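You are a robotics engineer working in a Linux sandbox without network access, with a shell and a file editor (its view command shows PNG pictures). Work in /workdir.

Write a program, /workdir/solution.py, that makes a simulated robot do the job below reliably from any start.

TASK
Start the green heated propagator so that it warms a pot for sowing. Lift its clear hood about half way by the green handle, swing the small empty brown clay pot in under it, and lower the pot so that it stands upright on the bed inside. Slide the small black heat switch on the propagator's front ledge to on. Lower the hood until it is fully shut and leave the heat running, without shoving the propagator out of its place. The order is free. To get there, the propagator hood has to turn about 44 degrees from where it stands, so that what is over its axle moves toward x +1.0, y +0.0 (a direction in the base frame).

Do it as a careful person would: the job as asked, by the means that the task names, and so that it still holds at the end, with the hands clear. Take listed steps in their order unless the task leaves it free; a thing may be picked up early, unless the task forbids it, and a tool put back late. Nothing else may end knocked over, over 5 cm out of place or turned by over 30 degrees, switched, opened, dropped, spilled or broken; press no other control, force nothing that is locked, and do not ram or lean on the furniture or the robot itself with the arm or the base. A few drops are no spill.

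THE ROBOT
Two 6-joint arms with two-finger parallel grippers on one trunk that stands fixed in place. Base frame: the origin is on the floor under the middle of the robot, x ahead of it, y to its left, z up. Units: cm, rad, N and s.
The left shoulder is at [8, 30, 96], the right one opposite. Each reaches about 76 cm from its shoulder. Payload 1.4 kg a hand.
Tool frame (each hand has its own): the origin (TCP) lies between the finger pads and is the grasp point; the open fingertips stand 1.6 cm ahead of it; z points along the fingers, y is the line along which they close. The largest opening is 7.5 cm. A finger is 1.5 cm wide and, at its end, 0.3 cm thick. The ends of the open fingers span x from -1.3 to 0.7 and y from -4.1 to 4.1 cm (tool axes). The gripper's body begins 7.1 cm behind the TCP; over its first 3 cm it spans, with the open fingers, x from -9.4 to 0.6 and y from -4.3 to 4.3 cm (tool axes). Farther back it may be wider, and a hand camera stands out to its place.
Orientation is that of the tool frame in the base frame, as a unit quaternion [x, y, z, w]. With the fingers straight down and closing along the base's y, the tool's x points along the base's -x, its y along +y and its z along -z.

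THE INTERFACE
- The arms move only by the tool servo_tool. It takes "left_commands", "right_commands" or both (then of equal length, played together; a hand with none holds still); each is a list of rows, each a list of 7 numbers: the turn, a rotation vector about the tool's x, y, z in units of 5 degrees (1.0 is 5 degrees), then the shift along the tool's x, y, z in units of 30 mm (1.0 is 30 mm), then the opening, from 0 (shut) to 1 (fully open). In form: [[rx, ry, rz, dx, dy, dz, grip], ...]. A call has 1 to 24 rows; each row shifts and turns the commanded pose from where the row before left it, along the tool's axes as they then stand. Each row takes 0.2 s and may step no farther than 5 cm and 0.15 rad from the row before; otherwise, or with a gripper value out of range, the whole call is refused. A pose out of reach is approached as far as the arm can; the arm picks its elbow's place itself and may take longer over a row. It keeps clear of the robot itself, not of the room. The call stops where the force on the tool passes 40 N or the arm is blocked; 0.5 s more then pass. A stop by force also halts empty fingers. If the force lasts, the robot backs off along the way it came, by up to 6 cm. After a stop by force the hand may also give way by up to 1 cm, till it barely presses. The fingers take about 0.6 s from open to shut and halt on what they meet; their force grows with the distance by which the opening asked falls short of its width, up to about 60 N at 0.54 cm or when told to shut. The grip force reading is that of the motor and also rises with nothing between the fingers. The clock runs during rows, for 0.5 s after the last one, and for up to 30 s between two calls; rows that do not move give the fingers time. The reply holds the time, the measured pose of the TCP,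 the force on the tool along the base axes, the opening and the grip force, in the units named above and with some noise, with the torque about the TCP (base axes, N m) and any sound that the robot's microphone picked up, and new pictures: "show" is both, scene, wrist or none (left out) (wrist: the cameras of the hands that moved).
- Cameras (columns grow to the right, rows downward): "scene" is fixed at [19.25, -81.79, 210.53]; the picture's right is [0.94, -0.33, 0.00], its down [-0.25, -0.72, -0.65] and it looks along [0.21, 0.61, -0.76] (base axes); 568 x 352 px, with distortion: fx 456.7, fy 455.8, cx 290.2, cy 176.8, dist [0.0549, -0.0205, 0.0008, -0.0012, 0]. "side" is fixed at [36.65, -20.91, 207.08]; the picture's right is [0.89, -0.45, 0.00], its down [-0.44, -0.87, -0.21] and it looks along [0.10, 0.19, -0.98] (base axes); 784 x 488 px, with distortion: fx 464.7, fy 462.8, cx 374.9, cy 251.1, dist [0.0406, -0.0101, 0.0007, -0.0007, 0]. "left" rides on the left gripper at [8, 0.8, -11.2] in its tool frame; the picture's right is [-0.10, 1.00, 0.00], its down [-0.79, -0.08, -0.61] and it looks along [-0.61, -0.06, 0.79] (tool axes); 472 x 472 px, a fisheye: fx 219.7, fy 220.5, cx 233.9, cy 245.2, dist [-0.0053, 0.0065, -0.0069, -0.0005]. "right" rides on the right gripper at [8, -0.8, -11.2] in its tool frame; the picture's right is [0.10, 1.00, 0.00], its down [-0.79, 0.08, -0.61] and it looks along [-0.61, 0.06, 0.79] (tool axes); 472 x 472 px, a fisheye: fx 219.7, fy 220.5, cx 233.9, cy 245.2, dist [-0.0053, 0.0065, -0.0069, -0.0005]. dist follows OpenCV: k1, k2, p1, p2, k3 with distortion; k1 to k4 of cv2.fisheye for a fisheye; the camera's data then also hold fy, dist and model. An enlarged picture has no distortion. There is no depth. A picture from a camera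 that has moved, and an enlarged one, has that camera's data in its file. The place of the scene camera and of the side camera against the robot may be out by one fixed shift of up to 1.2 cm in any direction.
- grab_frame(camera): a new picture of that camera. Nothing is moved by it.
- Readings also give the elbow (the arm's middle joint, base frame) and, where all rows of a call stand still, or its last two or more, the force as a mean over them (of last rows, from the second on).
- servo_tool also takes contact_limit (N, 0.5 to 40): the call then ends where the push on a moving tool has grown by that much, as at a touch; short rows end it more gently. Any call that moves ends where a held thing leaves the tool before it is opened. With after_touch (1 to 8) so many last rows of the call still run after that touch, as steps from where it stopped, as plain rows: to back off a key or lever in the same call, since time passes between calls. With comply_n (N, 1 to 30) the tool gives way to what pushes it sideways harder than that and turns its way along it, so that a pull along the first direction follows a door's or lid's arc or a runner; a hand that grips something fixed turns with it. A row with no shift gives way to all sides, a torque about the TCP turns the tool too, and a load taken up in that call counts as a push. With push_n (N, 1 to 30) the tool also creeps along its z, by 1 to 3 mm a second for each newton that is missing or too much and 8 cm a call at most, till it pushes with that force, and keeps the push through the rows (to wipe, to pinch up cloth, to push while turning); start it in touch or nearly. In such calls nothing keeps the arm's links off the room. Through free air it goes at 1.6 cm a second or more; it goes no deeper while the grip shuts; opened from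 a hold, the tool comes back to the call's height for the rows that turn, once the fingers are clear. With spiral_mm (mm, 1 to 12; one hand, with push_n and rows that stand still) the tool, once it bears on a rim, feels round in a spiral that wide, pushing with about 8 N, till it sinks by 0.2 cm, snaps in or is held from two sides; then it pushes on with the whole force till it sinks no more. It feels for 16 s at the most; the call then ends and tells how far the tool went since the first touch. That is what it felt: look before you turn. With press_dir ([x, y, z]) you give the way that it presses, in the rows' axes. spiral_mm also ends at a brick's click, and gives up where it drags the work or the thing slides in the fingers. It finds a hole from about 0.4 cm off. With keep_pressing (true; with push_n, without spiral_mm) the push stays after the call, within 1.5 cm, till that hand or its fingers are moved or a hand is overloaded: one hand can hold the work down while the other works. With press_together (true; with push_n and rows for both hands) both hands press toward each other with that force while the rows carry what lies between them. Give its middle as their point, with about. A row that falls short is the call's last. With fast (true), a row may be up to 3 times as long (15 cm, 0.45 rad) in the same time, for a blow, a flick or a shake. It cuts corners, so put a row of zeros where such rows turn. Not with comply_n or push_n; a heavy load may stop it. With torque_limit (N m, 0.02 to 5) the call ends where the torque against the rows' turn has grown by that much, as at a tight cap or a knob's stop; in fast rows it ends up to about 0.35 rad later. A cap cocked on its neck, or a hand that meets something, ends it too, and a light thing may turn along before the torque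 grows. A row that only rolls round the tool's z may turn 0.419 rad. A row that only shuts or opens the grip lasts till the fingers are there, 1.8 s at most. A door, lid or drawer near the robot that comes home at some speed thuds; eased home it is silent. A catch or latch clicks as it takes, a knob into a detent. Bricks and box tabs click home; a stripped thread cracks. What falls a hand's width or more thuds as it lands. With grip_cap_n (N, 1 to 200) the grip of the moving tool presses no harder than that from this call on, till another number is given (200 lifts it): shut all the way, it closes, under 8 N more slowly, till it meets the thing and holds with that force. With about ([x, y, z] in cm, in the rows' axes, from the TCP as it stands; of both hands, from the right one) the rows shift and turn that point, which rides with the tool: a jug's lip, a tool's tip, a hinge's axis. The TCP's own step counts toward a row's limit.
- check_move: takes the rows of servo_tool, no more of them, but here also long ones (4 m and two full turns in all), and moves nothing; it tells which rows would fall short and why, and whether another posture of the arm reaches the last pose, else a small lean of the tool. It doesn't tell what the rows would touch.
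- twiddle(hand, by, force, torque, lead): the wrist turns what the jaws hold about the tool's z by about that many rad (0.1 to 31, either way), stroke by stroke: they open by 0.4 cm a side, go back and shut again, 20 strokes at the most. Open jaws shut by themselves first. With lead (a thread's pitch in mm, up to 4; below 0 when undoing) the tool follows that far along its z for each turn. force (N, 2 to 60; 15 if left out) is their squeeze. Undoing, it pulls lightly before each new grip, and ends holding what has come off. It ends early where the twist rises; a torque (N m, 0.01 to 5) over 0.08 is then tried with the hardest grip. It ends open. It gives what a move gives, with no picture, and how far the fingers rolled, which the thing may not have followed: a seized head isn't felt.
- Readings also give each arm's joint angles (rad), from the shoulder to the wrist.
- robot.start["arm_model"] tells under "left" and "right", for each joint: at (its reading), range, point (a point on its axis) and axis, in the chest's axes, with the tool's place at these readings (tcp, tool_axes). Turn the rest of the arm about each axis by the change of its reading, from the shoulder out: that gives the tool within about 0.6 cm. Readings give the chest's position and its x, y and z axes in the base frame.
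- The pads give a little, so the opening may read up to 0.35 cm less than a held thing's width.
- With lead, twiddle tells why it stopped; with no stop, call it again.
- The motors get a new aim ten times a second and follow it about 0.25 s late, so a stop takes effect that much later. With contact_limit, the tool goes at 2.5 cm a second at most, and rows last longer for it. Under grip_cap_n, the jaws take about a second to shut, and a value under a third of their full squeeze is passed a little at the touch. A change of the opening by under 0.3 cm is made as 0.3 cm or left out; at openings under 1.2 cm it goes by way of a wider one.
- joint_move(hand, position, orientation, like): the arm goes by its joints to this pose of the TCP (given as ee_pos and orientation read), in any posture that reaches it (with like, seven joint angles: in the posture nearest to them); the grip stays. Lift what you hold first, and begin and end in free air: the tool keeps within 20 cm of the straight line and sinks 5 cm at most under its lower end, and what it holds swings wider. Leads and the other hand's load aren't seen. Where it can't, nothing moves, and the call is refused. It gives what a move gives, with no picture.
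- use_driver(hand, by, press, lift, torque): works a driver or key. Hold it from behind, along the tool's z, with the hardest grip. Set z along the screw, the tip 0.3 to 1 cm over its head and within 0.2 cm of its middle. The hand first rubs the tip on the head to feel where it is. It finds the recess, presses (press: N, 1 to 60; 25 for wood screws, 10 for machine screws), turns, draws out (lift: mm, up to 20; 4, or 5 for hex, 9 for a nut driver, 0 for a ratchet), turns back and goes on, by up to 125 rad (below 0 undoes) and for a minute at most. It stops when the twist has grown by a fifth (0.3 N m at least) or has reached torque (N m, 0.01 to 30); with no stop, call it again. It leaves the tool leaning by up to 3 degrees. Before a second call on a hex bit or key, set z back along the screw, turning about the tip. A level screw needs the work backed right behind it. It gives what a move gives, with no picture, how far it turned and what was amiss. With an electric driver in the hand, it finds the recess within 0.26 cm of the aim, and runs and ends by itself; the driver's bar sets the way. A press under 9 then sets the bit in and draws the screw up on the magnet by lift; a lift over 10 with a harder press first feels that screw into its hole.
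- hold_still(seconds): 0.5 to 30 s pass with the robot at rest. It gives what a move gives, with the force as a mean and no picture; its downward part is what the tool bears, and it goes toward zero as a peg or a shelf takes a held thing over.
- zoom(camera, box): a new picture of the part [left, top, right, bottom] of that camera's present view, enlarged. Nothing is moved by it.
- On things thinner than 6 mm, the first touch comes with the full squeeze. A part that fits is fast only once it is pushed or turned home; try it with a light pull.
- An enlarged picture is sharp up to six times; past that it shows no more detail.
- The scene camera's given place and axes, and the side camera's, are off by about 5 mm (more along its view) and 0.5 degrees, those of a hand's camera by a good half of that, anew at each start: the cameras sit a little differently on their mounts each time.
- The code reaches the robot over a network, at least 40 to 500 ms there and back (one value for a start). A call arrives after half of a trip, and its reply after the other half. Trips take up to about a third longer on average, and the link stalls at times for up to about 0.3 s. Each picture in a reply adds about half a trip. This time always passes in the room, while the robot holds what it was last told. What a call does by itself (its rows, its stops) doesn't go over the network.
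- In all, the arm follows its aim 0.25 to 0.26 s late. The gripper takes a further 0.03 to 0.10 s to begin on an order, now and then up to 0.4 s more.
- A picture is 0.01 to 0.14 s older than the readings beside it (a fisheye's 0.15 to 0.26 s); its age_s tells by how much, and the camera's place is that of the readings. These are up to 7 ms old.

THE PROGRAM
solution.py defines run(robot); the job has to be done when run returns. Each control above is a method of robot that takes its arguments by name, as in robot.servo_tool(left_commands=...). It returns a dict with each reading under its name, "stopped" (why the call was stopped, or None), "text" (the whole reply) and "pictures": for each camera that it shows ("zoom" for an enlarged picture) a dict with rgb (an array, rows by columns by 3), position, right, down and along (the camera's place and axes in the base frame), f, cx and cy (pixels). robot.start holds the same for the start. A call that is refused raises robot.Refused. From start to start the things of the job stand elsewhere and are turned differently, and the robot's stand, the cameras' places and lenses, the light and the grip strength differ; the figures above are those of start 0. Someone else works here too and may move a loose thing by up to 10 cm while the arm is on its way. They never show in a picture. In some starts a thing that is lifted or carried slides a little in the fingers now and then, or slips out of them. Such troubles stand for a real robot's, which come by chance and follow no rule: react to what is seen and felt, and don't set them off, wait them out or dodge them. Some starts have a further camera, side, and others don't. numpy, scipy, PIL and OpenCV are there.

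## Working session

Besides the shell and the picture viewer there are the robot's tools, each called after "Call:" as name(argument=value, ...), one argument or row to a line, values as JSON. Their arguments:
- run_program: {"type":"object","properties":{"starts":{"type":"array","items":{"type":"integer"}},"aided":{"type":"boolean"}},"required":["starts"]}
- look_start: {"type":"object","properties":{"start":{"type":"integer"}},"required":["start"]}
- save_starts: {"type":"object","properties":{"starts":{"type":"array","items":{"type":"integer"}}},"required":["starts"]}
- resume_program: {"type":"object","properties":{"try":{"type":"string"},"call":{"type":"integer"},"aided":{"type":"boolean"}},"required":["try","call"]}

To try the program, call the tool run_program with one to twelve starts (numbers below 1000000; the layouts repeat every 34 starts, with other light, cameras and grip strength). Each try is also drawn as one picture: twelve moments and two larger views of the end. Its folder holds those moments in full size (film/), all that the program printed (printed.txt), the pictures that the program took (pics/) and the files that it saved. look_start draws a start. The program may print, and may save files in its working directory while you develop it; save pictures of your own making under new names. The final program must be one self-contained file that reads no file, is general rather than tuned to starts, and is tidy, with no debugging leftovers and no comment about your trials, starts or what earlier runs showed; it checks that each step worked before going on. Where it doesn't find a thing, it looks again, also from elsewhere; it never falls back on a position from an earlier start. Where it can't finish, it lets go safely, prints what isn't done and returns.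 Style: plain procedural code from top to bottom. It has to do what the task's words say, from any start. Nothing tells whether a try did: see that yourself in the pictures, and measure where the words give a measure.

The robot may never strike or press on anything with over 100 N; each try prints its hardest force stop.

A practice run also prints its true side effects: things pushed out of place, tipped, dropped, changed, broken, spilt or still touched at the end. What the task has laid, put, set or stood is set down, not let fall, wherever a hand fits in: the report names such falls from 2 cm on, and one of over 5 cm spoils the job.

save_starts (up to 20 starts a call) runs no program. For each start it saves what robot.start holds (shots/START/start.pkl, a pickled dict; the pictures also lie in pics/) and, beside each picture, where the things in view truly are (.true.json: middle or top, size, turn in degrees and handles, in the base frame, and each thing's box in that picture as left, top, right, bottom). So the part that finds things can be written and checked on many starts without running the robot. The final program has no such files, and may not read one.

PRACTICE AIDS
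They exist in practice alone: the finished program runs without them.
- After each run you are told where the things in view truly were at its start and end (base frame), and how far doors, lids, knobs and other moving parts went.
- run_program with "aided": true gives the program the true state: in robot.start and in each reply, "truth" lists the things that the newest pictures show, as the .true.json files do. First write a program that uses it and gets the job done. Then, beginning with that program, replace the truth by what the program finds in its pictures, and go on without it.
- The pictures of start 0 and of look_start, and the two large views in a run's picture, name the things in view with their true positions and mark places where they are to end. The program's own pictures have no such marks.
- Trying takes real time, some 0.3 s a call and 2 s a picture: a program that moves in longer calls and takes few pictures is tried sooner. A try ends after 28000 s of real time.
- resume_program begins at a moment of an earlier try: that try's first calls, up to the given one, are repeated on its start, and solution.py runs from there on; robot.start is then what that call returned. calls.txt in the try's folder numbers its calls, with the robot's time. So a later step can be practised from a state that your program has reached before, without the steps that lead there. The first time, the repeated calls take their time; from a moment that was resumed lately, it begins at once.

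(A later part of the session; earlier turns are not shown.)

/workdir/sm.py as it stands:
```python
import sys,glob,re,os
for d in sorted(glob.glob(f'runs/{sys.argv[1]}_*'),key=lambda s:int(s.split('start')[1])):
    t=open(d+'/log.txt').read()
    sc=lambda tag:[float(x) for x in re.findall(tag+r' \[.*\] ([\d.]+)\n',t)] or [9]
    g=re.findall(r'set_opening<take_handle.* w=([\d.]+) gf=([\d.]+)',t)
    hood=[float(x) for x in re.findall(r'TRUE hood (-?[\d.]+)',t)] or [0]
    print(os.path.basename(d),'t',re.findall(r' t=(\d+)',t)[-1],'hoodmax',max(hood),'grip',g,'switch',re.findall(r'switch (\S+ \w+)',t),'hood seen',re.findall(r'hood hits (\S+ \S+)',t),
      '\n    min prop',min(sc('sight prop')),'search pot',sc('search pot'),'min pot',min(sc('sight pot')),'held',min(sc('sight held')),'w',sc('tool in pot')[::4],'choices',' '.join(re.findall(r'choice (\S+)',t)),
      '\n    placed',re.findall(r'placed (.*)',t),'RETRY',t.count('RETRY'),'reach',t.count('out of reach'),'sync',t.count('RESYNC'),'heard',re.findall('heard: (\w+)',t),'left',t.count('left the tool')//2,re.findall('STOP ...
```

Call:
run_program(
  starts=[41,45,46,47,48,50,51,52,53,54,55,56],
)

```text
start 41: the program ran to its end; ended at 213 s after 129 calls; force stops 0; side effects: none; picture: runs/015_start41/film.png
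truly, at the start (base frame, cm): propagator hood middle [70.7, 23.0, 102.8], turned to -0.0 degrees (shut 0.0, open 100.0); clay pot middle [59.1, -30.6, 90.5], turned 10.0 degrees; propagator bed top [71.0, 23.0, 89.8], turned 0.0 degrees; heat switch middle [54.0, 17.5, 92.9], slid to 0.0 (shut 0.0, open 1.4); broad bean seed middle [53.6, -9.1, 87.7], turned -13.0 degrees; broad bean seed middle [56.4, -9.1, 87.7], turned 2.0 degrees; bean saucer middle [55.0, -8.0, 88.0], turned 0.0 degrees; broad bean seed middle [53.6, -6.9, 87.7], turned 3.0 degrees; broad bean seed middle [56.4, -6.9, 87.7], turned -12.0 degrees; heated propagator middle [69.0, 23.0, 90.7], turned 0.0 degrees; vent slider middle [71.0, 20.5, 106.7], slid to 0.0 (shut 0.0, open 4.8); top chest drawer middle [69.3, 55.0, 74.4], slid to 0.0 (shut 0.0, open 44.5); soaking saucer middle [59.0, 68.0, 89.0], turned 0.0 degrees; right store cupboard door middle [50.7, -42.7, 49.0], turned to 0.0 degrees (shut 0.0, open 108.0)
truly, at the end (base frame, cm): propagator hood middle [70.9, 23.0, 102.8], turned to -0.0 degrees (shut 0.0, open 100.0); clay pot middle [64.6, 10.4, 93.3], turned 34.0 degrees; propagator bed top [71.2, 23.0, 89.8], turned 0.0 degrees; heat switch middle [54.2, 16.1, 92.9], slid to 1.4 (shut 0.0, open 1.4); broad bean seed middle [53.6, -9.1, 87.7], turned -13.0 degrees; broad bean seed middle [53.6, -6.9, 87.7], turned 3.0 degrees; bean saucer middle [55.0, -8.0, 88.0], turned 0.0 degrees; broad bean seed middle [56.4, -9.1, 87.7], turned 2.0 degrees; vent slider middle [71.2, 20.5, 106.7], slid to 0.0 (shut 0.0, open 4.8); broad bean seed middle [56.4, -6.9, 87.7], turned -12.0 degrees; heated propagator middle [69.2, 23.0, 90.7], turned 0.0 degrees
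truly, parts that move: propagator hood turns from 0 (shut) to 100 (open) degrees: -0 at the start, -0 to 44.9 on the way, -0 at the end; heat switch slides from 0 (shut) to 14 (open) mm: 0 at the start, 0 to 14 on the way, 14 at the end; vent slider slides from 0 (shut) to 48 (open) mm: 0 at the start, 0 to 0 on the way, 0 at the end; top chest drawer slides from 0 (shut) to 445 (open) mm: 0 at the start, 0 to 0 on the way, 0 at the end; right store cupboard door turns from 0 (shut) to 108 (open) degrees: 0 at the start, 0 to 0 on the way, 0 at the end

start 45: the program ran to its end; ended at 141 s after 113 calls; force stops 0; side effects: none; picture: runs/015_start45/film.png
truly, at the start (base frame, cm): propagator hood middle [70.7, 28.0, 102.8], turned to -0.0 degrees (shut 0.0, open 100.0); clay pot middle [58.3, -31.1, 90.5], turned 110.0 degrees; propagator bed top [71.0, 28.0, 89.8], turned 0.0 degrees; heat switch middle [54.0, 22.5, 92.9], slid to 0.0 (shut 0.0, open 1.4); broad bean seed middle [53.6, -4.1, 87.7], turned -13.0 degrees; broad bean seed middle [56.4, -4.1, 87.7], turned 2.0 degrees; bean saucer middle [55.0, -3.0, 88.0], turned 0.0 degrees; broad bean seed middle [53.6, -1.9, 87.7], turned 3.0 degrees; broad bean seed middle [56.4, -1.9, 87.7], turned -12.0 degrees; heated propagator middle [69.0, 28.0, 90.7], turned 0.0 degrees; right store cupboard door middle [50.7, -37.7, 49.0], turned to 0.0 degrees (shut 0.0, open 108.0); vent slider middle [71.0, 25.5, 106.7], slid to 0.0 (shut 0.0, open 4.8)
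truly, at the end (base frame, cm): propagator hood middle [71.1, 28.1, 102.8], turned to -0.0 degrees (shut 0.0, open 100.0); clay pot middle [64.7, 14.0, 93.3], turned 118.0 degrees; propagator bed top [71.4, 28.0, 89.8], turned 0.0 degrees; heat switch middle [54.4, 21.2, 92.9], slid to 1.4 (shut 0.0, open 1.4); vent slider middle [71.4, 25.5, 106.7], slid to 0.0 (shut 0.0, open 4.8); broad bean seed middle [53.6, -4.1, 87.7], turned -13.0 degrees; bean saucer middle [55.0, -3.0, 88.0], turned 0.0 degrees; broad bean seed middle [56.4, -4.1, 87.7], turned 2.0 degrees; broad bean seed middle [53.6, -1.9, 87.7], turned 3.0 degrees; heated propagator middle [69.4, 28.0, 90.7], turned 0.0 degrees; broad bean seed middle [56.4, -1.9, 87.7], turned -12.0 degrees
truly, parts that move: propagator hood turns from 0 (shut) to 100 (open) degrees: -0 at the start, -0 to 46.8 on the way, -0 at the end; heat switch slides from 0 (shut) to 14 (open) mm: 0 at the start, 0 to 14 on the way, 14 at the end; right store cupboard door turns from 0 (shut) to 108 (open) degrees: 0 at the start, 0 to 0 on the way, 0 at the end; vent slider slides from 0 (shut) to 48 (open) mm: 0 at the start, 0 to 0 on the way, 0 at the end; top chest drawer slides from 0 (shut) to 445 (open) mm: 0 at the start, 0 to 0 on the way, 0 at the end

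start 46: the program ran to its end; ended at 137 s after 114 calls; force stops 0; side effects: none; picture: runs/015_start46/film.png
truly, at the start (base frame, cm): propagator hood middle [70.7, 23.0, 102.8], turned to -0.0 degrees (shut 0.0, open 100.0); clay pot middle [52.8, -42.2, 90.5], turned -90.0 degrees; propagator bed top [71.0, 23.0, 89.8], turned 0.0 degrees; heat switch middle [54.0, 17.5, 92.9], slid to 0.0 (shut 0.0, open 1.4); broad bean seed middle [53.6, -9.1, 87.7], turned -13.0 degrees; broad bean seed middle [56.4, -9.1, 87.7], turned 2.0 degrees; bean saucer middle [55.0, -8.0, 88.0], turned 0.0 degrees; broad bean seed middle [53.6, -6.9, 87.7], turned 3.0 degrees; broad bean seed middle [56.4, -6.9, 87.7], turned -12.0 degrees; heated propagator middle [69.0, 23.0, 90.7], turned 0.0 degrees; vent slider middle [71.0, 20.5, 106.7], slid to 0.0 (shut 0.0, open 4.8); top chest drawer middle [69.3, 55.0, 74.4], slid to 0.0 (shut 0.0, open 44.5); soaking saucer middle [59.0, 68.0, 89.0], turned 0.0 degrees; right store cupboard door middle [50.7, -42.7, 49.0], turned to 0.0 degrees (shut 0.0, open 108.0)
truly, at the end (base frame, cm): propagator hood middle [70.6, 23.1, 102.8], turned to -0.0 degrees (shut 0.0, open 100.0); clay pot middle [63.8, 10.2, 93.3], turned -54.0 degrees; propagator bed top [70.9, 23.1, 89.8], turned 0.0 degrees; heat switch middle [53.8, 16.2, 92.9], slid to 1.4 (shut 0.0, open 1.4); broad bean seed middle [53.6, -9.1, 87.7], turned -13.0 degrees; broad bean seed middle [53.6, -6.9, 87.7], turned 3.0 degrees; bean saucer middle [55.0, -8.0, 88.0], turned 0.0 degrees; broad bean seed middle [56.4, -9.1, 87.7], turned 2.0 degrees; vent slider middle [70.8, 20.6, 106.7], slid to 0.0 (shut 0.0, open 4.8); broad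 bean seed middle [56.4, -6.9, 87.7], turned -12.0 degrees; heated propagator middle [68.9, 23.1, 90.7], turned 0.0 degrees
truly, parts that move: propagator hood turns from 0 (shut) to 100 (open) degrees: -0 at the start, -0 to 46.3 on the way, -0 at the end; heat switch slides from 0 (shut) to 14 (open) mm: 0 at the start, 0 to 14 on the way, 14 at the end; vent slider slides from 0 (shut) to 48 (open) mm: 0 at the start, 0 to 0 on the way, 0 at the end; top chest drawer slides from 0 (shut) to 445 (open) mm: 0 at the start, 0 to 0 on the way, 0 at the end; right store cupboard door turns from 0 (shut) to 108 (open) degrees: 0 at the start, 0 to 0 on the way, 0 at the end

start 47: the program ran to its end; ended at 173 s after 115 calls; force stops 0; side effects: none; picture: runs/015_start47/film.png
truly, at the start (base frame, cm): propagator hood middle [70.7, 23.0, 102.8], turned to -0.0 degrees (shut 0.0, open 100.0); clay pot middle [68.8, -30.0, 90.5], turned -110.0 degrees; propagator bed top [71.0, 23.0, 89.8], turned 0.0 degrees; heat switch middle [54.0, 17.5, 92.9], slid to 0.0 (shut 0.0, open 1.4); broad bean seed middle [53.6, -9.1, 87.7], turned -13.0 degrees; broad bean seed middle [56.4, -9.1, 87.7], turned 2.0 degrees; bean saucer middle [55.0, -8.0, 88.0], turned 0.0 degrees; broad bean seed middle [53.6, -6.9, 87.7], turned 3.0 degrees; broad bean seed middle [56.4, -6.9, 87.7], turned -12.0 degrees; heated propagator middle [69.0, 23.0, 90.7], turned 0.0 degrees; vent slider middle [71.0, 20.5, 106.7], slid to 0.0 (shut 0.0, open 4.8); top chest drawer middle [69.3, 55.0, 74.4], slid to 0.0 (shut 0.0, open 44.5); soaking saucer middle [59.0, 68.0, 89.0], turned 0.0 degrees; right store cupboard door middle [50.7, -42.7, 49.0], turned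 to 0.0 degrees (shut 0.0, open 108.0)
truly, at the end (base frame, cm): propagator hood middle [70.7, 23.1, 102.8], turned to -0.0 degrees (shut 0.0, open 100.0); clay pot middle [64.4, 9.8, 93.3], turned -88.0 degrees; propagator bed top [71.0, 23.0, 89.8], turned 0.0 degrees; heat switch middle [54.0, 16.1, 92.9], slid to 1.4 (shut 0.0, open 1.4); broad bean seed middle [53.6, -9.1, 87.7], turned -13.0 degrees; broad bean seed middle [53.6, -6.9, 87.7], turned 3.0 degrees; bean saucer middle [55.0, -8.0, 88.0], turned 0.0 degrees; broad bean seed middle [56.4, -9.1, 87.7], turned 2.0 degrees; vent slider middle [71.0, 20.5, 106.7], slid to 0.0 (shut 0.0, open 4.8); broad bean seed middle [56.4, -6.9, 87.7], turned -12.0 degrees; heated propagator middle [69.0, 23.0, 90.7], turned 0.0 degrees
truly, parts that move: propagator hood turns from 0 (shut) to 100 (open) degrees: -0 at the start, -0 to 46.5 on the way, -0 at the end; heat switch slides from 0 (shut) to 14 (open) mm: 0 at the start, 0 to 14 on the way, 14 at the end; vent slider slides from 0 (shut) to 48 (open) mm: 0 at the start, 0 to 0 on the way, 0 at the end; top chest drawer slides from 0 (shut) to 445 (open) mm: 0 at the start, 0 to 0 on the way, 0 at the end; right store cupboard door turns from 0 (shut) to 108 (open) degrees: 0 at the start, 0 to 0 on the way, 0 at the end

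start 48: the program ran to its end; ended at 135 s after 112 calls; force stops 0; side effects: none; picture: runs/015_start48/film.png
truly, at the start (base frame, cm): propagator hood middle [70.7, 18.0, 102.8], turned to -0.0 degrees (shut 0.0, open 100.0); clay pot middle [60.6, -43.1, 90.5], turned -174.0 degrees; propagator bed top [71.0, 18.0, 89.8], turned 0.0 degrees; heat switch middle [54.0, 12.5, 92.9], slid to 0.0 (shut 0.0, open 1.4); broad bean seed middle [53.6, -14.1, 87.7], turned -13.0 degrees; broad bean seed middle [53.6, -11.9, 87.7], turned 3.0 degrees; bean saucer middle [55.0, -13.0, 88.0], turned 0.0 degrees; broad bean seed middle [56.4, -14.1, 87.7], turned 2.0 degrees; broad bean seed middle [56.4, -11.9, 87.7], turned -12.0 degrees; heated propagator middle [69.0, 18.0, 90.7], turned 0.0 degrees; soaking saucer middle [59.0, 63.0, 89.0], turned 0.0 degrees; top chest drawer middle [69.3, 50.0, 74.4], slid to 0.0 (shut 0.0, open 44.5); vent slider middle [71.0, 15.5, 106.7], slid to 0.0 (shut 0.0, open 4.8); right store cupboard door middle [50.7, -47.7, 49.0], turned to 0.0 degrees (shut 0.0, open 108.0); second chest drawer middle [69.3, 50.0, 60.9], slid to 0.0 (shut 0.0, open 44.5)
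truly, at the end (base frame, cm): propagator hood middle [70.9, 18.1, 102.8], turned to -0.0 degrees (shut 0.0, open 100.0); clay pot middle [66.6, 7.2, 93.3], turned -144.0 degrees; propagator bed top [71.1, 18.0, 89.8], turned 0.0 degrees; heat switch middle [54.1, 11.2, 92.9], slid to 1.4 (shut 0.0, open 1.4); broad bean seed middle [53.6, -14.1, 87.7], turned -13.0 degrees; broad bean seed middle [53.6, -11.9, 87.7], turned 3.0 degrees; bean saucer middle [55.0, -13.0, 88.0], turned 0.0 degrees; broad bean seed middle [56.4, -14.1, 87.7], turned 2.0 degrees; broad bean seed middle [56.4, -11.9, 87.7], turned -12.0 degrees; vent slider middle [71.1, 15.5, 106.7], slid to 0.0 (shut 0.0, open 4.8); heated propagator middle [69.1, 18.0, 90.7], turned 0.0 degrees
truly, parts that move: propagator hood turns from 0 (shut) to 100 (open) degrees: -0 at the start, -0 to 45.9 on the way, -0 at the end; heat switch slides from 0 (shut) to 14 (open) mm: 0 at the start, 0 to 14 on the way, 14 at the end; top chest drawer slides from 0 (shut) to 445 (open) mm: 0 at the start, 0 to 0 on the way, 0 at the end; vent slider slides from 0 (shut) to 48 (open) mm: 0 at the start, 0 to 0 on the way, 0 at the end; right store cupboard door turns from 0 (shut) to 108 (open) degrees: 0 at the start, 0 to 0 on the way, 0 at the end; second chest drawer slides from 0 (shut) to 445 (open) mm: 0 at the start, 0 to 0 on the way, 0 at the end

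start 50: the program ran to its end; ended at 172 s after 115 calls; force stops 0; side effects: none; picture: runs/015_start50/film.png
truly, at the start (base frame, cm): propagator hood middle [70.7, 28.0, 102.8], turned to -0.0 degrees (shut 0.0, open 100.0); clay pot middle [53.3, -28.6, 90.5], turned 147.0 degrees; propagator bed top [71.0, 28.0, 89.8], turned 0.0 degrees; heat switch middle [54.0, 22.5, 92.9], slid to 0.0 (shut 0.0, open 1.4); broad bean seed middle [53.6, -4.1, 87.7], turned -13.0 degrees; broad bean seed middle [56.4, -4.1, 87.7], turned 2.0 degrees; bean saucer middle [55.0, -3.0, 88.0], turned 0.0 degrees; broad bean seed middle [53.6, -1.9, 87.7], turned 3.0 degrees; broad bean seed middle [56.4, -1.9, 87.7], turned -12.0 degrees; heated propagator middle [69.0, 28.0, 90.7], turned 0.0 degrees; right store cupboard door middle [50.7, -37.7, 49.0], turned to 0.0 degrees (shut 0.0, open 108.0); vent slider middle [71.0, 25.5, 106.7], slid to 0.0 (shut 0.0, open 4.8)
truly, at the end (base frame, cm): propagator hood middle [70.6, 28.0, 102.8], turned to -0.0 degrees (shut 0.0, open 100.0); clay pot middle [63.8, 14.1, 93.3], turned 162.0 degrees; propagator bed top [70.8, 27.9, 89.8], turned 0.0 degrees; heat switch middle [53.8, 21.0, 92.9], slid to 1.4 (shut 0.0, open 1.4); vent slider middle [70.8, 25.4, 106.7], slid to 0.0 (shut 0.0, open 4.8); broad bean seed middle [53.6, -4.1, 87.7], turned -13.0 degrees; bean saucer middle [55.0, -3.0, 88.0], turned 0.0 degrees; broad bean seed middle [56.4, -4.1, 87.7], turned 2.0 degrees; broad bean seed middle [53.6, -1.9, 87.7], turned 3.0 degrees; heated propagator middle [68.8, 27.9, 90.7], turned 0.0 degrees; broad bean seed middle [56.4, -1.9, 87.7], turned -12.0 degrees
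truly, parts that move: propagator hood turns from 0 (shut) to 100 (open) degrees: -0 at the start, -0 to 46 on the way, -0 at the end; heat switch slides from 0 (shut) to 14 (open) mm: 0 at the start, 0 to 14 on the way, 14 at the end; right store cupboard door turns from 0 (shut) to 108 (open) degrees: 0 at the start, 0 to 0 on the way, 0 at the end; vent slider slides from 0 (shut) to 48 (open) mm: 0 at the start, 0 to 0 on the way, 0 at the end; top chest drawer slides from 0 (shut) to 445 (open) mm: 0 at the start, 0 to 0 on the way, 0 at the end

start 51: the program ran to its end; ended at 154 s after 115 calls; force stops 0; side effects: none; picture: runs/015_start51/film.png
truly, at the start (base frame, cm): propagator hood middle [70.7, 23.0, 102.8], turned to -0.0 degrees (shut 0.0, open 100.0); clay pot middle [65.3, -21.5, 90.5], turned 36.0 degrees; propagator bed top [71.0, 23.0, 89.8], turned 0.0 degrees; heat switch middle [54.0, 17.5, 92.9], slid to 0.0 (shut 0.0, open 1.4); broad bean seed middle [53.6, -9.1, 87.7], turned -13.0 degrees; broad bean seed middle [56.4, -9.1, 87.7], turned 2.0 degrees; bean saucer middle [55.0, -8.0, 88.0], turned 0.0 degrees; broad bean seed middle [53.6, -6.9, 87.7], turned 3.0 degrees; broad bean seed middle [56.4, -6.9, 87.7], turned -12.0 degrees; heated propagator middle [69.0, 23.0, 90.7], turned 0.0 degrees; vent slider middle [71.0, 20.5, 106.7], slid to 0.0 (shut 0.0, open 4.8); top chest drawer middle [69.3, 55.0, 74.4], slid to 0.0 (shut 0.0, open 44.5); soaking saucer middle [59.0, 68.0, 89.0], turned 0.0 degrees; right store cupboard door middle [50.7, -42.7, 49.0], turned to 0.0 degrees (shut 0.0, open 108.0)
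truly, at the end (base frame, cm): propagator hood middle [70.7, 23.1, 102.8], turned to -0.0 degrees (shut 0.0, open 100.0); clay pot middle [63.9, 12.2, 93.3], turned 45.0 degrees; propagator bed top [71.0, 23.0, 89.8], turned 0.0 degrees; heat switch middle [54.0, 16.2, 92.9], slid to 1.4 (shut 0.0, open 1.4); broad bean seed middle [53.6, -9.1, 87.7], turned -13.0 degrees; vent slider middle [71.0, 20.5, 106.7], slid to 0.0 (shut 0.0, open 4.8); broad bean seed middle [53.6, -6.9, 87.7], turned 3.0 degrees; bean saucer middle [55.0, -8.0, 88.0], turned 0.0 degrees; broad bean seed middle [56.4, -9.1, 87.7], turned 2.0 degrees; broad bean seed middle [56.4, -6.9, 87.7], turned -12.0 degrees; heated propagator middle [69.0, 23.1, 90.7], turned 0.0 degrees
truly, parts that move: propagator hood turns from 0 (shut) to 100 (open) degrees: -0 at the start, -0 to 45.9 on the way, -0 at the end; heat switch slides from 0 (shut) to 14 (open) mm: 0 at the start, 0 to 14 on the way, 14 at the end; vent slider slides from 0 (shut) to 48 (open) mm: 0 at the start, 0 to 0 on the way, 0 at the end; top chest drawer slides from 0 (shut) to 445 (open) mm: 0 at the start, 0 to 0 on the way, 0 at the end; right store cupboard door turns from 0 (shut) to 108 (open) degrees: 0 at the start, 0 to 0 on the way, 0 at the end

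start 52: the program ran to its end; ended at 170 s after 111 calls; force stops 0; side effects: none; picture: runs/015_start52/film.png
truly, at the start (base frame, cm): propagator hood middle [70.7, 23.0, 102.8], turned to -0.0 degrees (shut 0.0, open 100.0); clay pot middle [59.2, -23.9, 90.5], turned -49.0 degrees; propagator bed top [71.0, 23.0, 89.8], turned 0.0 degrees; heat switch middle [54.0, 17.5, 92.9], slid to 0.0 (shut 0.0, open 1.4); broad bean seed middle [53.6, -9.1, 87.7], turned -13.0 degrees; broad bean seed middle [56.4, -9.1, 87.7], turned 2.0 degrees; bean saucer middle [55.0, -8.0, 88.0], turned 0.0 degrees; broad bean seed middle [53.6, -6.9, 87.7], turned 3.0 degrees; broad bean seed middle [56.4, -6.9, 87.7], turned -12.0 degrees; heated propagator middle [69.0, 23.0, 90.7], turned 0.0 degrees; vent slider middle [71.0, 20.5, 106.7], slid to 0.0 (shut 0.0, open 4.8); top chest drawer middle [69.3, 55.0, 74.4], slid to 0.0 (shut 0.0, open 44.5); soaking saucer middle [59.0, 68.0, 89.0], turned 0.0 degrees; right store cupboard door middle [50.7, -42.7, 49.0], turned to 0.0 degrees (shut 0.0, open 108.0)
truly, at the end (base frame, cm): propagator hood middle [70.6, 23.1, 102.8], turned to -0.0 degrees (shut 0.0, open 100.0); clay pot middle [66.6, 11.2, 93.3], turned -40.0 degrees; propagator bed top [70.9, 23.1, 89.8], turned 0.0 degrees; heat switch middle [53.8, 16.3, 92.9], slid to 1.4 (shut 0.0, open 1.4); broad bean seed middle [53.6, -9.1, 87.7], turned -13.0 degrees; broad bean seed middle [53.6, -6.9, 87.7], turned 3.0 degrees; bean saucer middle [55.0, -8.0, 88.0], turned 0.0 degrees; broad bean seed middle [56.4, -9.1, 87.7], turned 2.0 degrees; vent slider middle [70.9, 20.6, 106.7], slid to 0.0 (shut 0.0, open 4.8); broad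 bean seed middle [56.4, -6.9, 87.7], turned -12.0 degrees; heated propagator middle [68.9, 23.1, 90.7], turned 0.0 degrees
truly, parts that move: propagator hood turns from 0 (shut) to 100 (open) degrees: -0 at the start, -0 to 45.9 on the way, -0 at the end; heat switch slides from 0 (shut) to 14 (open) mm: 0 at the start, 0 to 14 on the way, 14 at the end; vent slider slides from 0 (shut) to 48 (open) mm: 0 at the start, 0 to 0 on the way, 0 at the end; top chest drawer slides from 0 (shut) to 445 (open) mm: 0 at the start, 0 to 0 on the way, 0 at the end; right store cupboard door turns from 0 (shut) to 108 (open) degrees: 0 at the start, 0 to 0 on the way, 0 at the end

start 53: the program ran to its end; ended at 140 s after 114 calls; force stops 0; side effects: none; picture: runs/015_start53/film.png
truly, at the start (base frame, cm): propagator hood middle [70.7, 18.0, 102.8], turned to -0.0 degrees (shut 0.0, open 100.0); clay pot middle [56.1, -40.5, 90.5], turned -129.0 degrees; propagator bed top [71.0, 18.0, 89.8], turned 0.0 degrees; heat switch middle [54.0, 12.5, 92.9], slid to 0.0 (shut 0.0, open 1.4); broad bean seed middle [53.6, -14.1, 87.7], turned -13.0 degrees; broad bean seed middle [53.6, -11.9, 87.7], turned 3.0 degrees; bean saucer middle [55.0, -13.0, 88.0], turned 0.0 degrees; broad bean seed middle [56.4, -14.1, 87.7], turned 2.0 degrees; broad bean seed middle [56.4, -11.9, 87.7], turned -12.0 degrees; heated propagator middle [69.0, 18.0, 90.7], turned 0.0 degrees; soaking saucer middle [59.0, 63.0, 89.0], turned 0.0 degrees; top chest drawer middle [69.3, 50.0, 74.4], slid to 0.0 (shut 0.0, open 44.5); vent slider middle [71.0, 15.5, 106.7], slid to 0.0 (shut 0.0, open 4.8); right store cupboard door middle [50.7, -47.7, 49.0], turned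 to 0.0 degrees (shut 0.0, open 108.0)
truly, at the end (base frame, cm): propagator hood middle [70.3, 18.0, 102.8], turned to -0.0 degrees (shut 0.0, open 100.0); clay pot middle [65.4, 8.2, 93.3], turned -92.0 degrees; propagator bed top [70.5, 17.9, 89.8], turned 0.0 degrees; heat switch middle [53.5, 11.0, 92.9], slid to 1.4 (shut 0.0, open 1.4); broad bean seed middle [53.6, -14.1, 87.7], turned -13.0 degrees; broad bean seed middle [53.6, -11.9, 87.7], turned 3.0 degrees; bean saucer middle [55.0, -13.0, 88.0], turned 0.0 degrees; broad bean seed middle [56.4, -14.1, 87.7], turned 2.0 degrees; broad bean seed middle [56.4, -11.9, 87.7], turned -12.0 degrees; vent slider middle [70.5, 15.4, 106.7], slid to 0.0 (shut 0.0, open 4.8); heated propagator middle [68.5, 17.9, 90.7], turned 0.0 degrees
truly, parts that move: propagator hood turns from 0 (shut) to 100 (open) degrees: -0 at the start, -0 to 44.8 on the way, -0 at the end; heat switch slides from 0 (shut) to 14 (open) mm: 0 at the start, 0 to 14 on the way, 14 at the end; top chest drawer slides from 0 (shut) to 445 (open) mm: 0 at the start, 0 to 0 on the way, 0 at the end; vent slider slides from 0 (shut) to 48 (open) mm: 0 at the start, 0 to 0 on the way, 0 at the end; right store cupboard door turns from 0 (shut) to 108 (open) degrees: 0 at the start, 0 to 0 on the way, 0 at the end

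start 54: the program ran to its end; ended at 135 s after 115 calls; force stops 0; side effects: none; picture: runs/015_start54/film.png
truly, at the start (base frame, cm): propagator hood middle [70.7, 23.0, 102.8], turned to -0.0 degrees (shut 0.0, open 100.0); clay pot middle [58.2, -32.2, 90.5], turned 24.0 degrees; propagator bed top [71.0, 23.0, 89.8], turned 0.0 degrees; heat switch middle [54.0, 17.5, 92.9], slid to 0.0 (shut 0.0, open 1.4); broad bean seed middle [53.6, -9.1, 87.7], turned -13.0 degrees; broad bean seed middle [56.4, -9.1, 87.7], turned 2.0 degrees; bean saucer middle [55.0, -8.0, 88.0], turned 0.0 degrees; broad bean seed middle [53.6, -6.9, 87.7], turned 3.0 degrees; broad bean seed middle [56.4, -6.9, 87.7], turned -12.0 degrees; heated propagator middle [69.0, 23.0, 90.7], turned 0.0 degrees; vent slider middle [71.0, 20.5, 106.7], slid to 0.0 (shut 0.0, open 4.8); top chest drawer middle [69.3, 55.0, 74.4], slid to 0.0 (shut 0.0, open 44.5); soaking saucer middle [59.0, 68.0, 89.0], turned 0.0 degrees; right store cupboard door middle [50.7, -42.7, 49.0], turned to 0.0 degrees (shut 0.0, open 108.0)
truly, at the end (base frame, cm): propagator hood middle [70.7, 23.1, 102.8], turned to -0.0 degrees (shut 0.0, open 100.0); clay pot middle [64.2, 10.3, 93.3], turned 47.0 degrees; propagator bed top [71.0, 23.1, 89.8], turned -1.0 degrees; heat switch middle [53.9, 16.3, 92.9], slid to 1.4 (shut 0.0, open 1.4); broad bean seed middle [53.6, -9.1, 87.7], turned -13.0 degrees; vent slider middle [70.9, 20.6, 106.7], slid to 0.0 (shut 0.0, open 4.8); broad bean seed middle [53.6, -6.9, 87.7], turned 3.0 degrees; bean saucer middle [55.0, -8.0, 88.0], turned 0.0 degrees; broad bean seed middle [56.4, -9.1, 87.7], turned 2.0 degrees; broad bean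 seed middle [56.4, -6.9, 87.7], turned -12.0 degrees; heated propagator middle [69.0, 23.1, 90.7], turned -1.0 degrees
truly, parts that move: propagator hood turns from 0 (shut) to 100 (open) degrees: -0 at the start, -0 to 47.1 on the way, -0 at the end; heat switch slides from 0 (shut) to 14 (open) mm: 0 at the start, 0 to 14 on the way, 14 at the end; vent slider slides from 0 (shut) to 48 (open) mm: 0 at the start, 0 to 0 on the way, 0 at the end; top chest drawer slides from 0 (shut) to 445 (open) mm: 0 at the start, 0 to 0 on the way, 0 at the end; right store cupboard door turns from 0 (shut) to 108 (open) degrees: 0 at the start, 0 to 0 on the way, 0 at the end

start 55: the program ran to its end; ended at 141 s after 110 calls; force stops 0; side effects: none; picture: runs/015_start55/film.png
truly, at the start (base frame, cm): propagator hood middle [70.7, 18.0, 102.8], turned to -0.0 degrees (shut 0.0, open 100.0); clay pot middle [64.5, -33.7, 90.5], turned 47.0 degrees; propagator bed top [71.0, 18.0, 89.8], turned 0.0 degrees; heat switch middle [54.0, 12.5, 92.9], slid to 0.0 (shut 0.0, open 1.4); broad bean seed middle [53.6, -14.1, 87.7], turned -13.0 degrees; broad bean seed middle [53.6, -11.9, 87.7], turned 3.0 degrees; bean saucer middle [55.0, -13.0, 88.0], turned 0.0 degrees; broad bean seed middle [56.4, -14.1, 87.7], turned 2.0 degrees; broad bean seed middle [56.4, -11.9, 87.7], turned -12.0 degrees; heated propagator middle [69.0, 18.0, 90.7], turned 0.0 degrees; soaking saucer middle [59.0, 63.0, 89.0], turned 0.0 degrees; top chest drawer middle [69.3, 50.0, 74.4], slid to 0.0 (shut 0.0, open 44.5); vent slider middle [71.0, 15.5, 106.7], slid to 0.0 (shut 0.0, open 4.8); right store cupboard door middle [50.7, -47.7, 49.0], turned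 to 0.0 degrees (shut 0.0, open 108.0)
truly, at the end (base frame, cm): propagator hood middle [70.6, 18.1, 102.8], turned to -0.0 degrees (shut 0.0, open 100.0); clay pot middle [66.6, 7.6, 93.3], turned 52.0 degrees; propagator bed top [70.9, 18.1, 89.8], turned -1.0 degrees; heat switch middle [53.8, 11.4, 92.9], slid to 1.4 (shut 0.0, open 1.4); broad bean seed middle [53.6, -14.1, 87.7], turned -13.0 degrees; broad bean seed middle [53.6, -11.9, 87.7], turned 3.0 degrees; bean saucer middle [55.0, -13.0, 88.0], turned 0.0 degrees; broad bean seed middle [56.4, -14.1, 87.7], turned 2.0 degrees; broad bean seed middle [56.4, -11.9, 87.7], turned -12.0 degrees; vent slider middle [70.9, 15.6, 106.7], slid to 0.0 (shut 0.0, open 4.8); heated propagator middle [68.9, 18.1, 90.7], turned -1.0 degrees
truly, parts that move: propagator hood turns from 0 (shut) to 100 (open) degrees: -0 at the start, -0 to 46.4 on the way, -0 at the end; heat switch slides from 0 (shut) to 14 (open) mm: 0 at the start, 0 to 14 on the way, 14 at the end; top chest drawer slides from 0 (shut) to 445 (open) mm: 0 at the start, 0 to 0 on the way, 0 at the end; vent slider slides from 0 (shut) to 48 (open) mm: 0 at the start, 0 to 0 on the way, 0 at the end; right store cupboard door turns from 0 (shut) to 108 (open) degrees: 0 at the start, 0 to 0 on the way, 0 at the end

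start 56: the program ran to its end; ended at 137 s after 112 calls; force stops 0; side effects: none; picture: runs/015_start56/film.png
truly, at the start (base frame, cm): propagator hood middle [70.7, 23.0, 102.8], turned to -0.0 degrees (shut 0.0, open 100.0); clay pot middle [53.1, -42.3, 90.5], turned -33.0 degrees; propagator bed top [71.0, 23.0, 89.8], turned 0.0 degrees; heat switch middle [54.0, 17.5, 92.9], slid to 0.0 (shut 0.0, open 1.4); broad bean seed middle [53.6, -9.1, 87.7], turned -13.0 degrees; broad bean seed middle [56.4, -9.1, 87.7], turned 2.0 degrees; bean saucer middle [55.0, -8.0, 88.0], turned 0.0 degrees; broad bean seed middle [53.6, -6.9, 87.7], turned 3.0 degrees; broad bean seed middle [56.4, -6.9, 87.7], turned -12.0 degrees; heated propagator middle [69.0, 23.0, 90.7], turned 0.0 degrees; vent slider middle [71.0, 20.5, 106.7], slid to 0.0 (shut 0.0, open 4.8); top chest drawer middle [69.3, 55.0, 74.4], slid to 0.0 (shut 0.0, open 44.5); soaking saucer middle [59.0, 68.0, 89.0], turned 0.0 degrees; right store cupboard door middle [50.7, -42.7, 49.0], turned to 0.0 degrees (shut 0.0, open 108.0)
truly, at the end (base frame, cm): propagator hood middle [70.5, 23.1, 102.8], turned to -0.0 degrees (shut 0.0, open 100.0); clay pot middle [63.4, 9.2, 93.3], turned 0.0 degrees; propagator bed top [70.8, 23.0, 89.8], turned 0.0 degrees; heat switch middle [53.7, 16.2, 92.9], slid to 1.4 (shut 0.0, open 1.4); broad bean seed middle [53.6, -9.1, 87.7], turned -13.0 degrees; broad bean seed middle [53.6, -6.9, 87.7], turned 3.0 degrees; bean saucer middle [55.0, -8.0, 88.0], turned 0.0 degrees; broad bean seed middle [56.4, -9.1, 87.7], turned 2.0 degrees; vent slider middle [70.8, 20.5, 106.7], slid to 0.0 (shut 0.0, open 4.8); broad bean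 seed middle [56.4, -6.9, 87.7], turned -12.0 degrees; heated propagator middle [68.8, 23.0, 90.7], turned 0.0 degrees
truly, parts that move: propagator hood turns from 0 (shut) to 100 (open) degrees: -0 at the start, -0 to 46.1 on the way, -0 at the end; heat switch slides from 0 (shut) to 14 (open) mm: 0 at the start, 0 to 14 on the way, 14 at the end; vent slider slides from 0 (shut) to 48 (open) mm: 0 at the start, 0 to 0 on the way, 0 at the end; top chest drawer slides from 0 (shut) to 445 (open) mm: 0 at the start, 0 to 0 on the way, 0 at the end; right store cupboard door turns from 0 (shut) to 108 (open) degrees: 0 at the start, 0 to 0 on the way, 0 at the end
```

```bash
cd /workdir && python sm.py 015
```

```text
015_start41 t 213 hoodmax 0 grip [('0.85', '15.6'), ('0.85', '11.2')] switch ['0.13 False', '1.48 True', '1.53 True'] hood seen ['78.35 1.75', '97.11 0.0'] 
    min prop 0.72 search pot [0.92] min pot 0.93 held 0.92 w [0.84, 0.83] choices 40 0 2 8 0 8 18 12 12 
    placed ['[  8.28 -12.78   2.8 ] [ 0.8 -1.3 -0.1] 0.78'] RETRY 0 reach 0 sync 0 heard [] left 0 []
015_start45 t 141 hoodmax 0 grip [('0.99', '23.2')] switch ['0.13 False', '1.55 True', '1.5 True'] hood seen ['98.84 0.0'] 
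    min prop 0.69 search pot [0.79] min pot 0.93 held 0.79 w [0.71, 0.71] choices 40 0 10 16 10 7 26 22 20 
    placed ['[  8.24 -14.18   2.99] [ 0.2  0.5 -0.7] 0.74'] RETRY 0 reach 0 sync 0 heard [] left 0 []
015_start46 t 137 hoodmax 0 grip [('0.93', '29.8')] switch ['0.13 False', '1.48 True', '1.55 True'] hood seen ['96.72 0.0'] 
    min prop 0.65 search pot [0.86] min pot 0.93 held 0.93 w [0.84, 0.84] choices 40 0 2 8 0 8 20 12 12 
    placed ['[  7.87 -13.05   2.82] [ 0.7 -1.4  0.2] 0.82'] RETRY 0 reach 0 sync 0 heard [] left 0 []
015_start47 t 173 hoodmax 0 grip [('0.93', '20.7')] switch ['0.03 False', '1.5 True', '1.63 True'] hood seen ['100.8 0.0'] 
    min prop 0.71 search pot [0.87] min pot 0.93 held 0.9 w [0.78, 0.74] choices 40 0 2 8 0 8 18 12 10 
    placed ['[  8.26 -13.51   2.93] [-0.2 -1.3  0. ] 0.66'] RETRY 0 reach 0 sync 0 heard [] left 0 []
015_start48 t 135 hoodmax 0 grip [('0.96', '20.3')] switch ['0.05 False', '1.55 True', '1.63 True'] hood seen ['99.97 0.0'] 
    min prop 0.68 search pot [0.8] min pot 0.96 held 0.91 w [0.81, 0.81] choices 40 0 0 4 0 10 18 12 10 
    placed ['[  9.86 -11.29   3.07] [ 0.5  0.  -0.3] 0.85'] RETRY 0 reach 0 sync 0 heard [] left 0 []
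015_start50 t 172 hoodmax 0 grip [('0.92', '34.7')] switch ['0.2 False', '1.6 True', '1.55 True'] hood seen ['102.12 0.0'] 
    min prop 0.64 search pot [0.86] min pot 0.94 held 0.94 w [0.81, 0.81] choices 40 0 6 12 4 7 22 16 14 
    placed ['[  7.73 -14.13   2.91] [ 1.  -1.6  0.2] 0.79'] RETRY 0 reach 0 sync 0 heard [] left 0 []
015_start51 t 153 hoodmax 0 grip [('0.94', '21.4')] switch ['0.05 False', '1.6 True', '1.55 True'] hood seen ['94.74 0.0'] 
    min prop 0.52 search pot [0.9] min pot 0.94 held 0.92 w [0.74, 0.74] choices 40 0 4 8 0 9 20 14 12 
    placed ['[  7.61 -11.16   2.92] [ 0.5 -0.7 -0. ] 0.72'] RETRY 0 reach 0 sync 0 heard [] left 0 []
015_start52 t 170 hoodmax 0 grip [('0.94', '26.3')] switch ['0.1 False', '1.58 True', '1.63 True'] hood seen ['97.58 0.0'] 
    min prop 0.59 search pot [0.88] min pot 0.93 held 0.93 w [0.8, 0.8] choices 40 0 2 10 0 8 20 14 12 
    placed ['[ 10.36 -12.25   2.96] [ 0.2 -0.4 -0.6] 0.85'] RETRY 0 reach 0 sync 0 heard [] left 0 []
015_start53 t 140 hoodmax 0 grip [('0.88', '38.6')] switch ['0.13 False', '1.55 True', '1.58 True'] hood seen ['93.36 0.0'] 
    min prop 0.62 search pot [0.74, 0.85] min pot 0.95 held 0.93 w [0.95, 0.95] choices 40 0 2 4 0 10 18 12 10 
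    placed ['[  9.39 -10.22   3.06] [ 0.4 -1.1  0.3] 0.92'] RETRY 0 reach 0 sync 0 heard [] left 0 []
015_start54 t 135 hoodmax 0 grip [('0.92', '19.1')] switch ['0.18 False', '1.55 True', '1.65 True'] hood seen ['109.11 0.0'] 
    min prop 0.69 search pot [0.9] min pot 0.95 held 0.82 w [0.79, 0.63] choices 40 0 0 6 0 8 20 18 16 
    placed ['[  8.12 -13.1    2.86] [ 0.7 -1.1 -0.1] 0.78'] RETRY 0 reach 0 sync 0 heard [] left 0 []
015_start55 t 141 hoodmax 0 grip [('0.96', '26.7')] switch ['0.15 False', '1.55 True', '1.55 True'] hood seen ['94.27 0.0'] 
    min prop 0.67 search pot [0.85] min pot 0.95 held 0.82 w [0.81, 0.7] choices 40 0 0 4 0 10 18 12 10 
    placed ['[ 10.34 -11.02   3.04] [-0.  -0.2 -0.6] 0.9'] RETRY 0 reach 0 sync 0 heard [] left 0 []
015_start56 t 137 hoodmax 0 grip [('0.94', '18.1')] switch ['0.1 False', '1.6 True', '1.55 True'] hood seen ['102.29 0.0'] 
    min prop 0.71 search pot [0.93] min pot 0.96 held 0.78 w [0.7, 0.66] choices 40 0 8 14 6 7 22 16 14 
    placed ['[  7.41 -14.12   2.89] [ 1.3 -1.6  0.2] 0.74'] RETRY 0 reach 0 sync 0 heard [] left 0 []
/workdir/sm.py:9: SyntaxWarning: invalid escape sequence '\w'
  '\n    placed',re.findall(r'placed (.*)',t),'RETRY',t.count('RETRY'),'reach',t.count('out of reach'),'sync',t.count('RESYNC'),'heard',re.findall('heard: (\w+)',t),'left',t.count('left the tool')//2,re.findall('STOPPED.*',t))
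```

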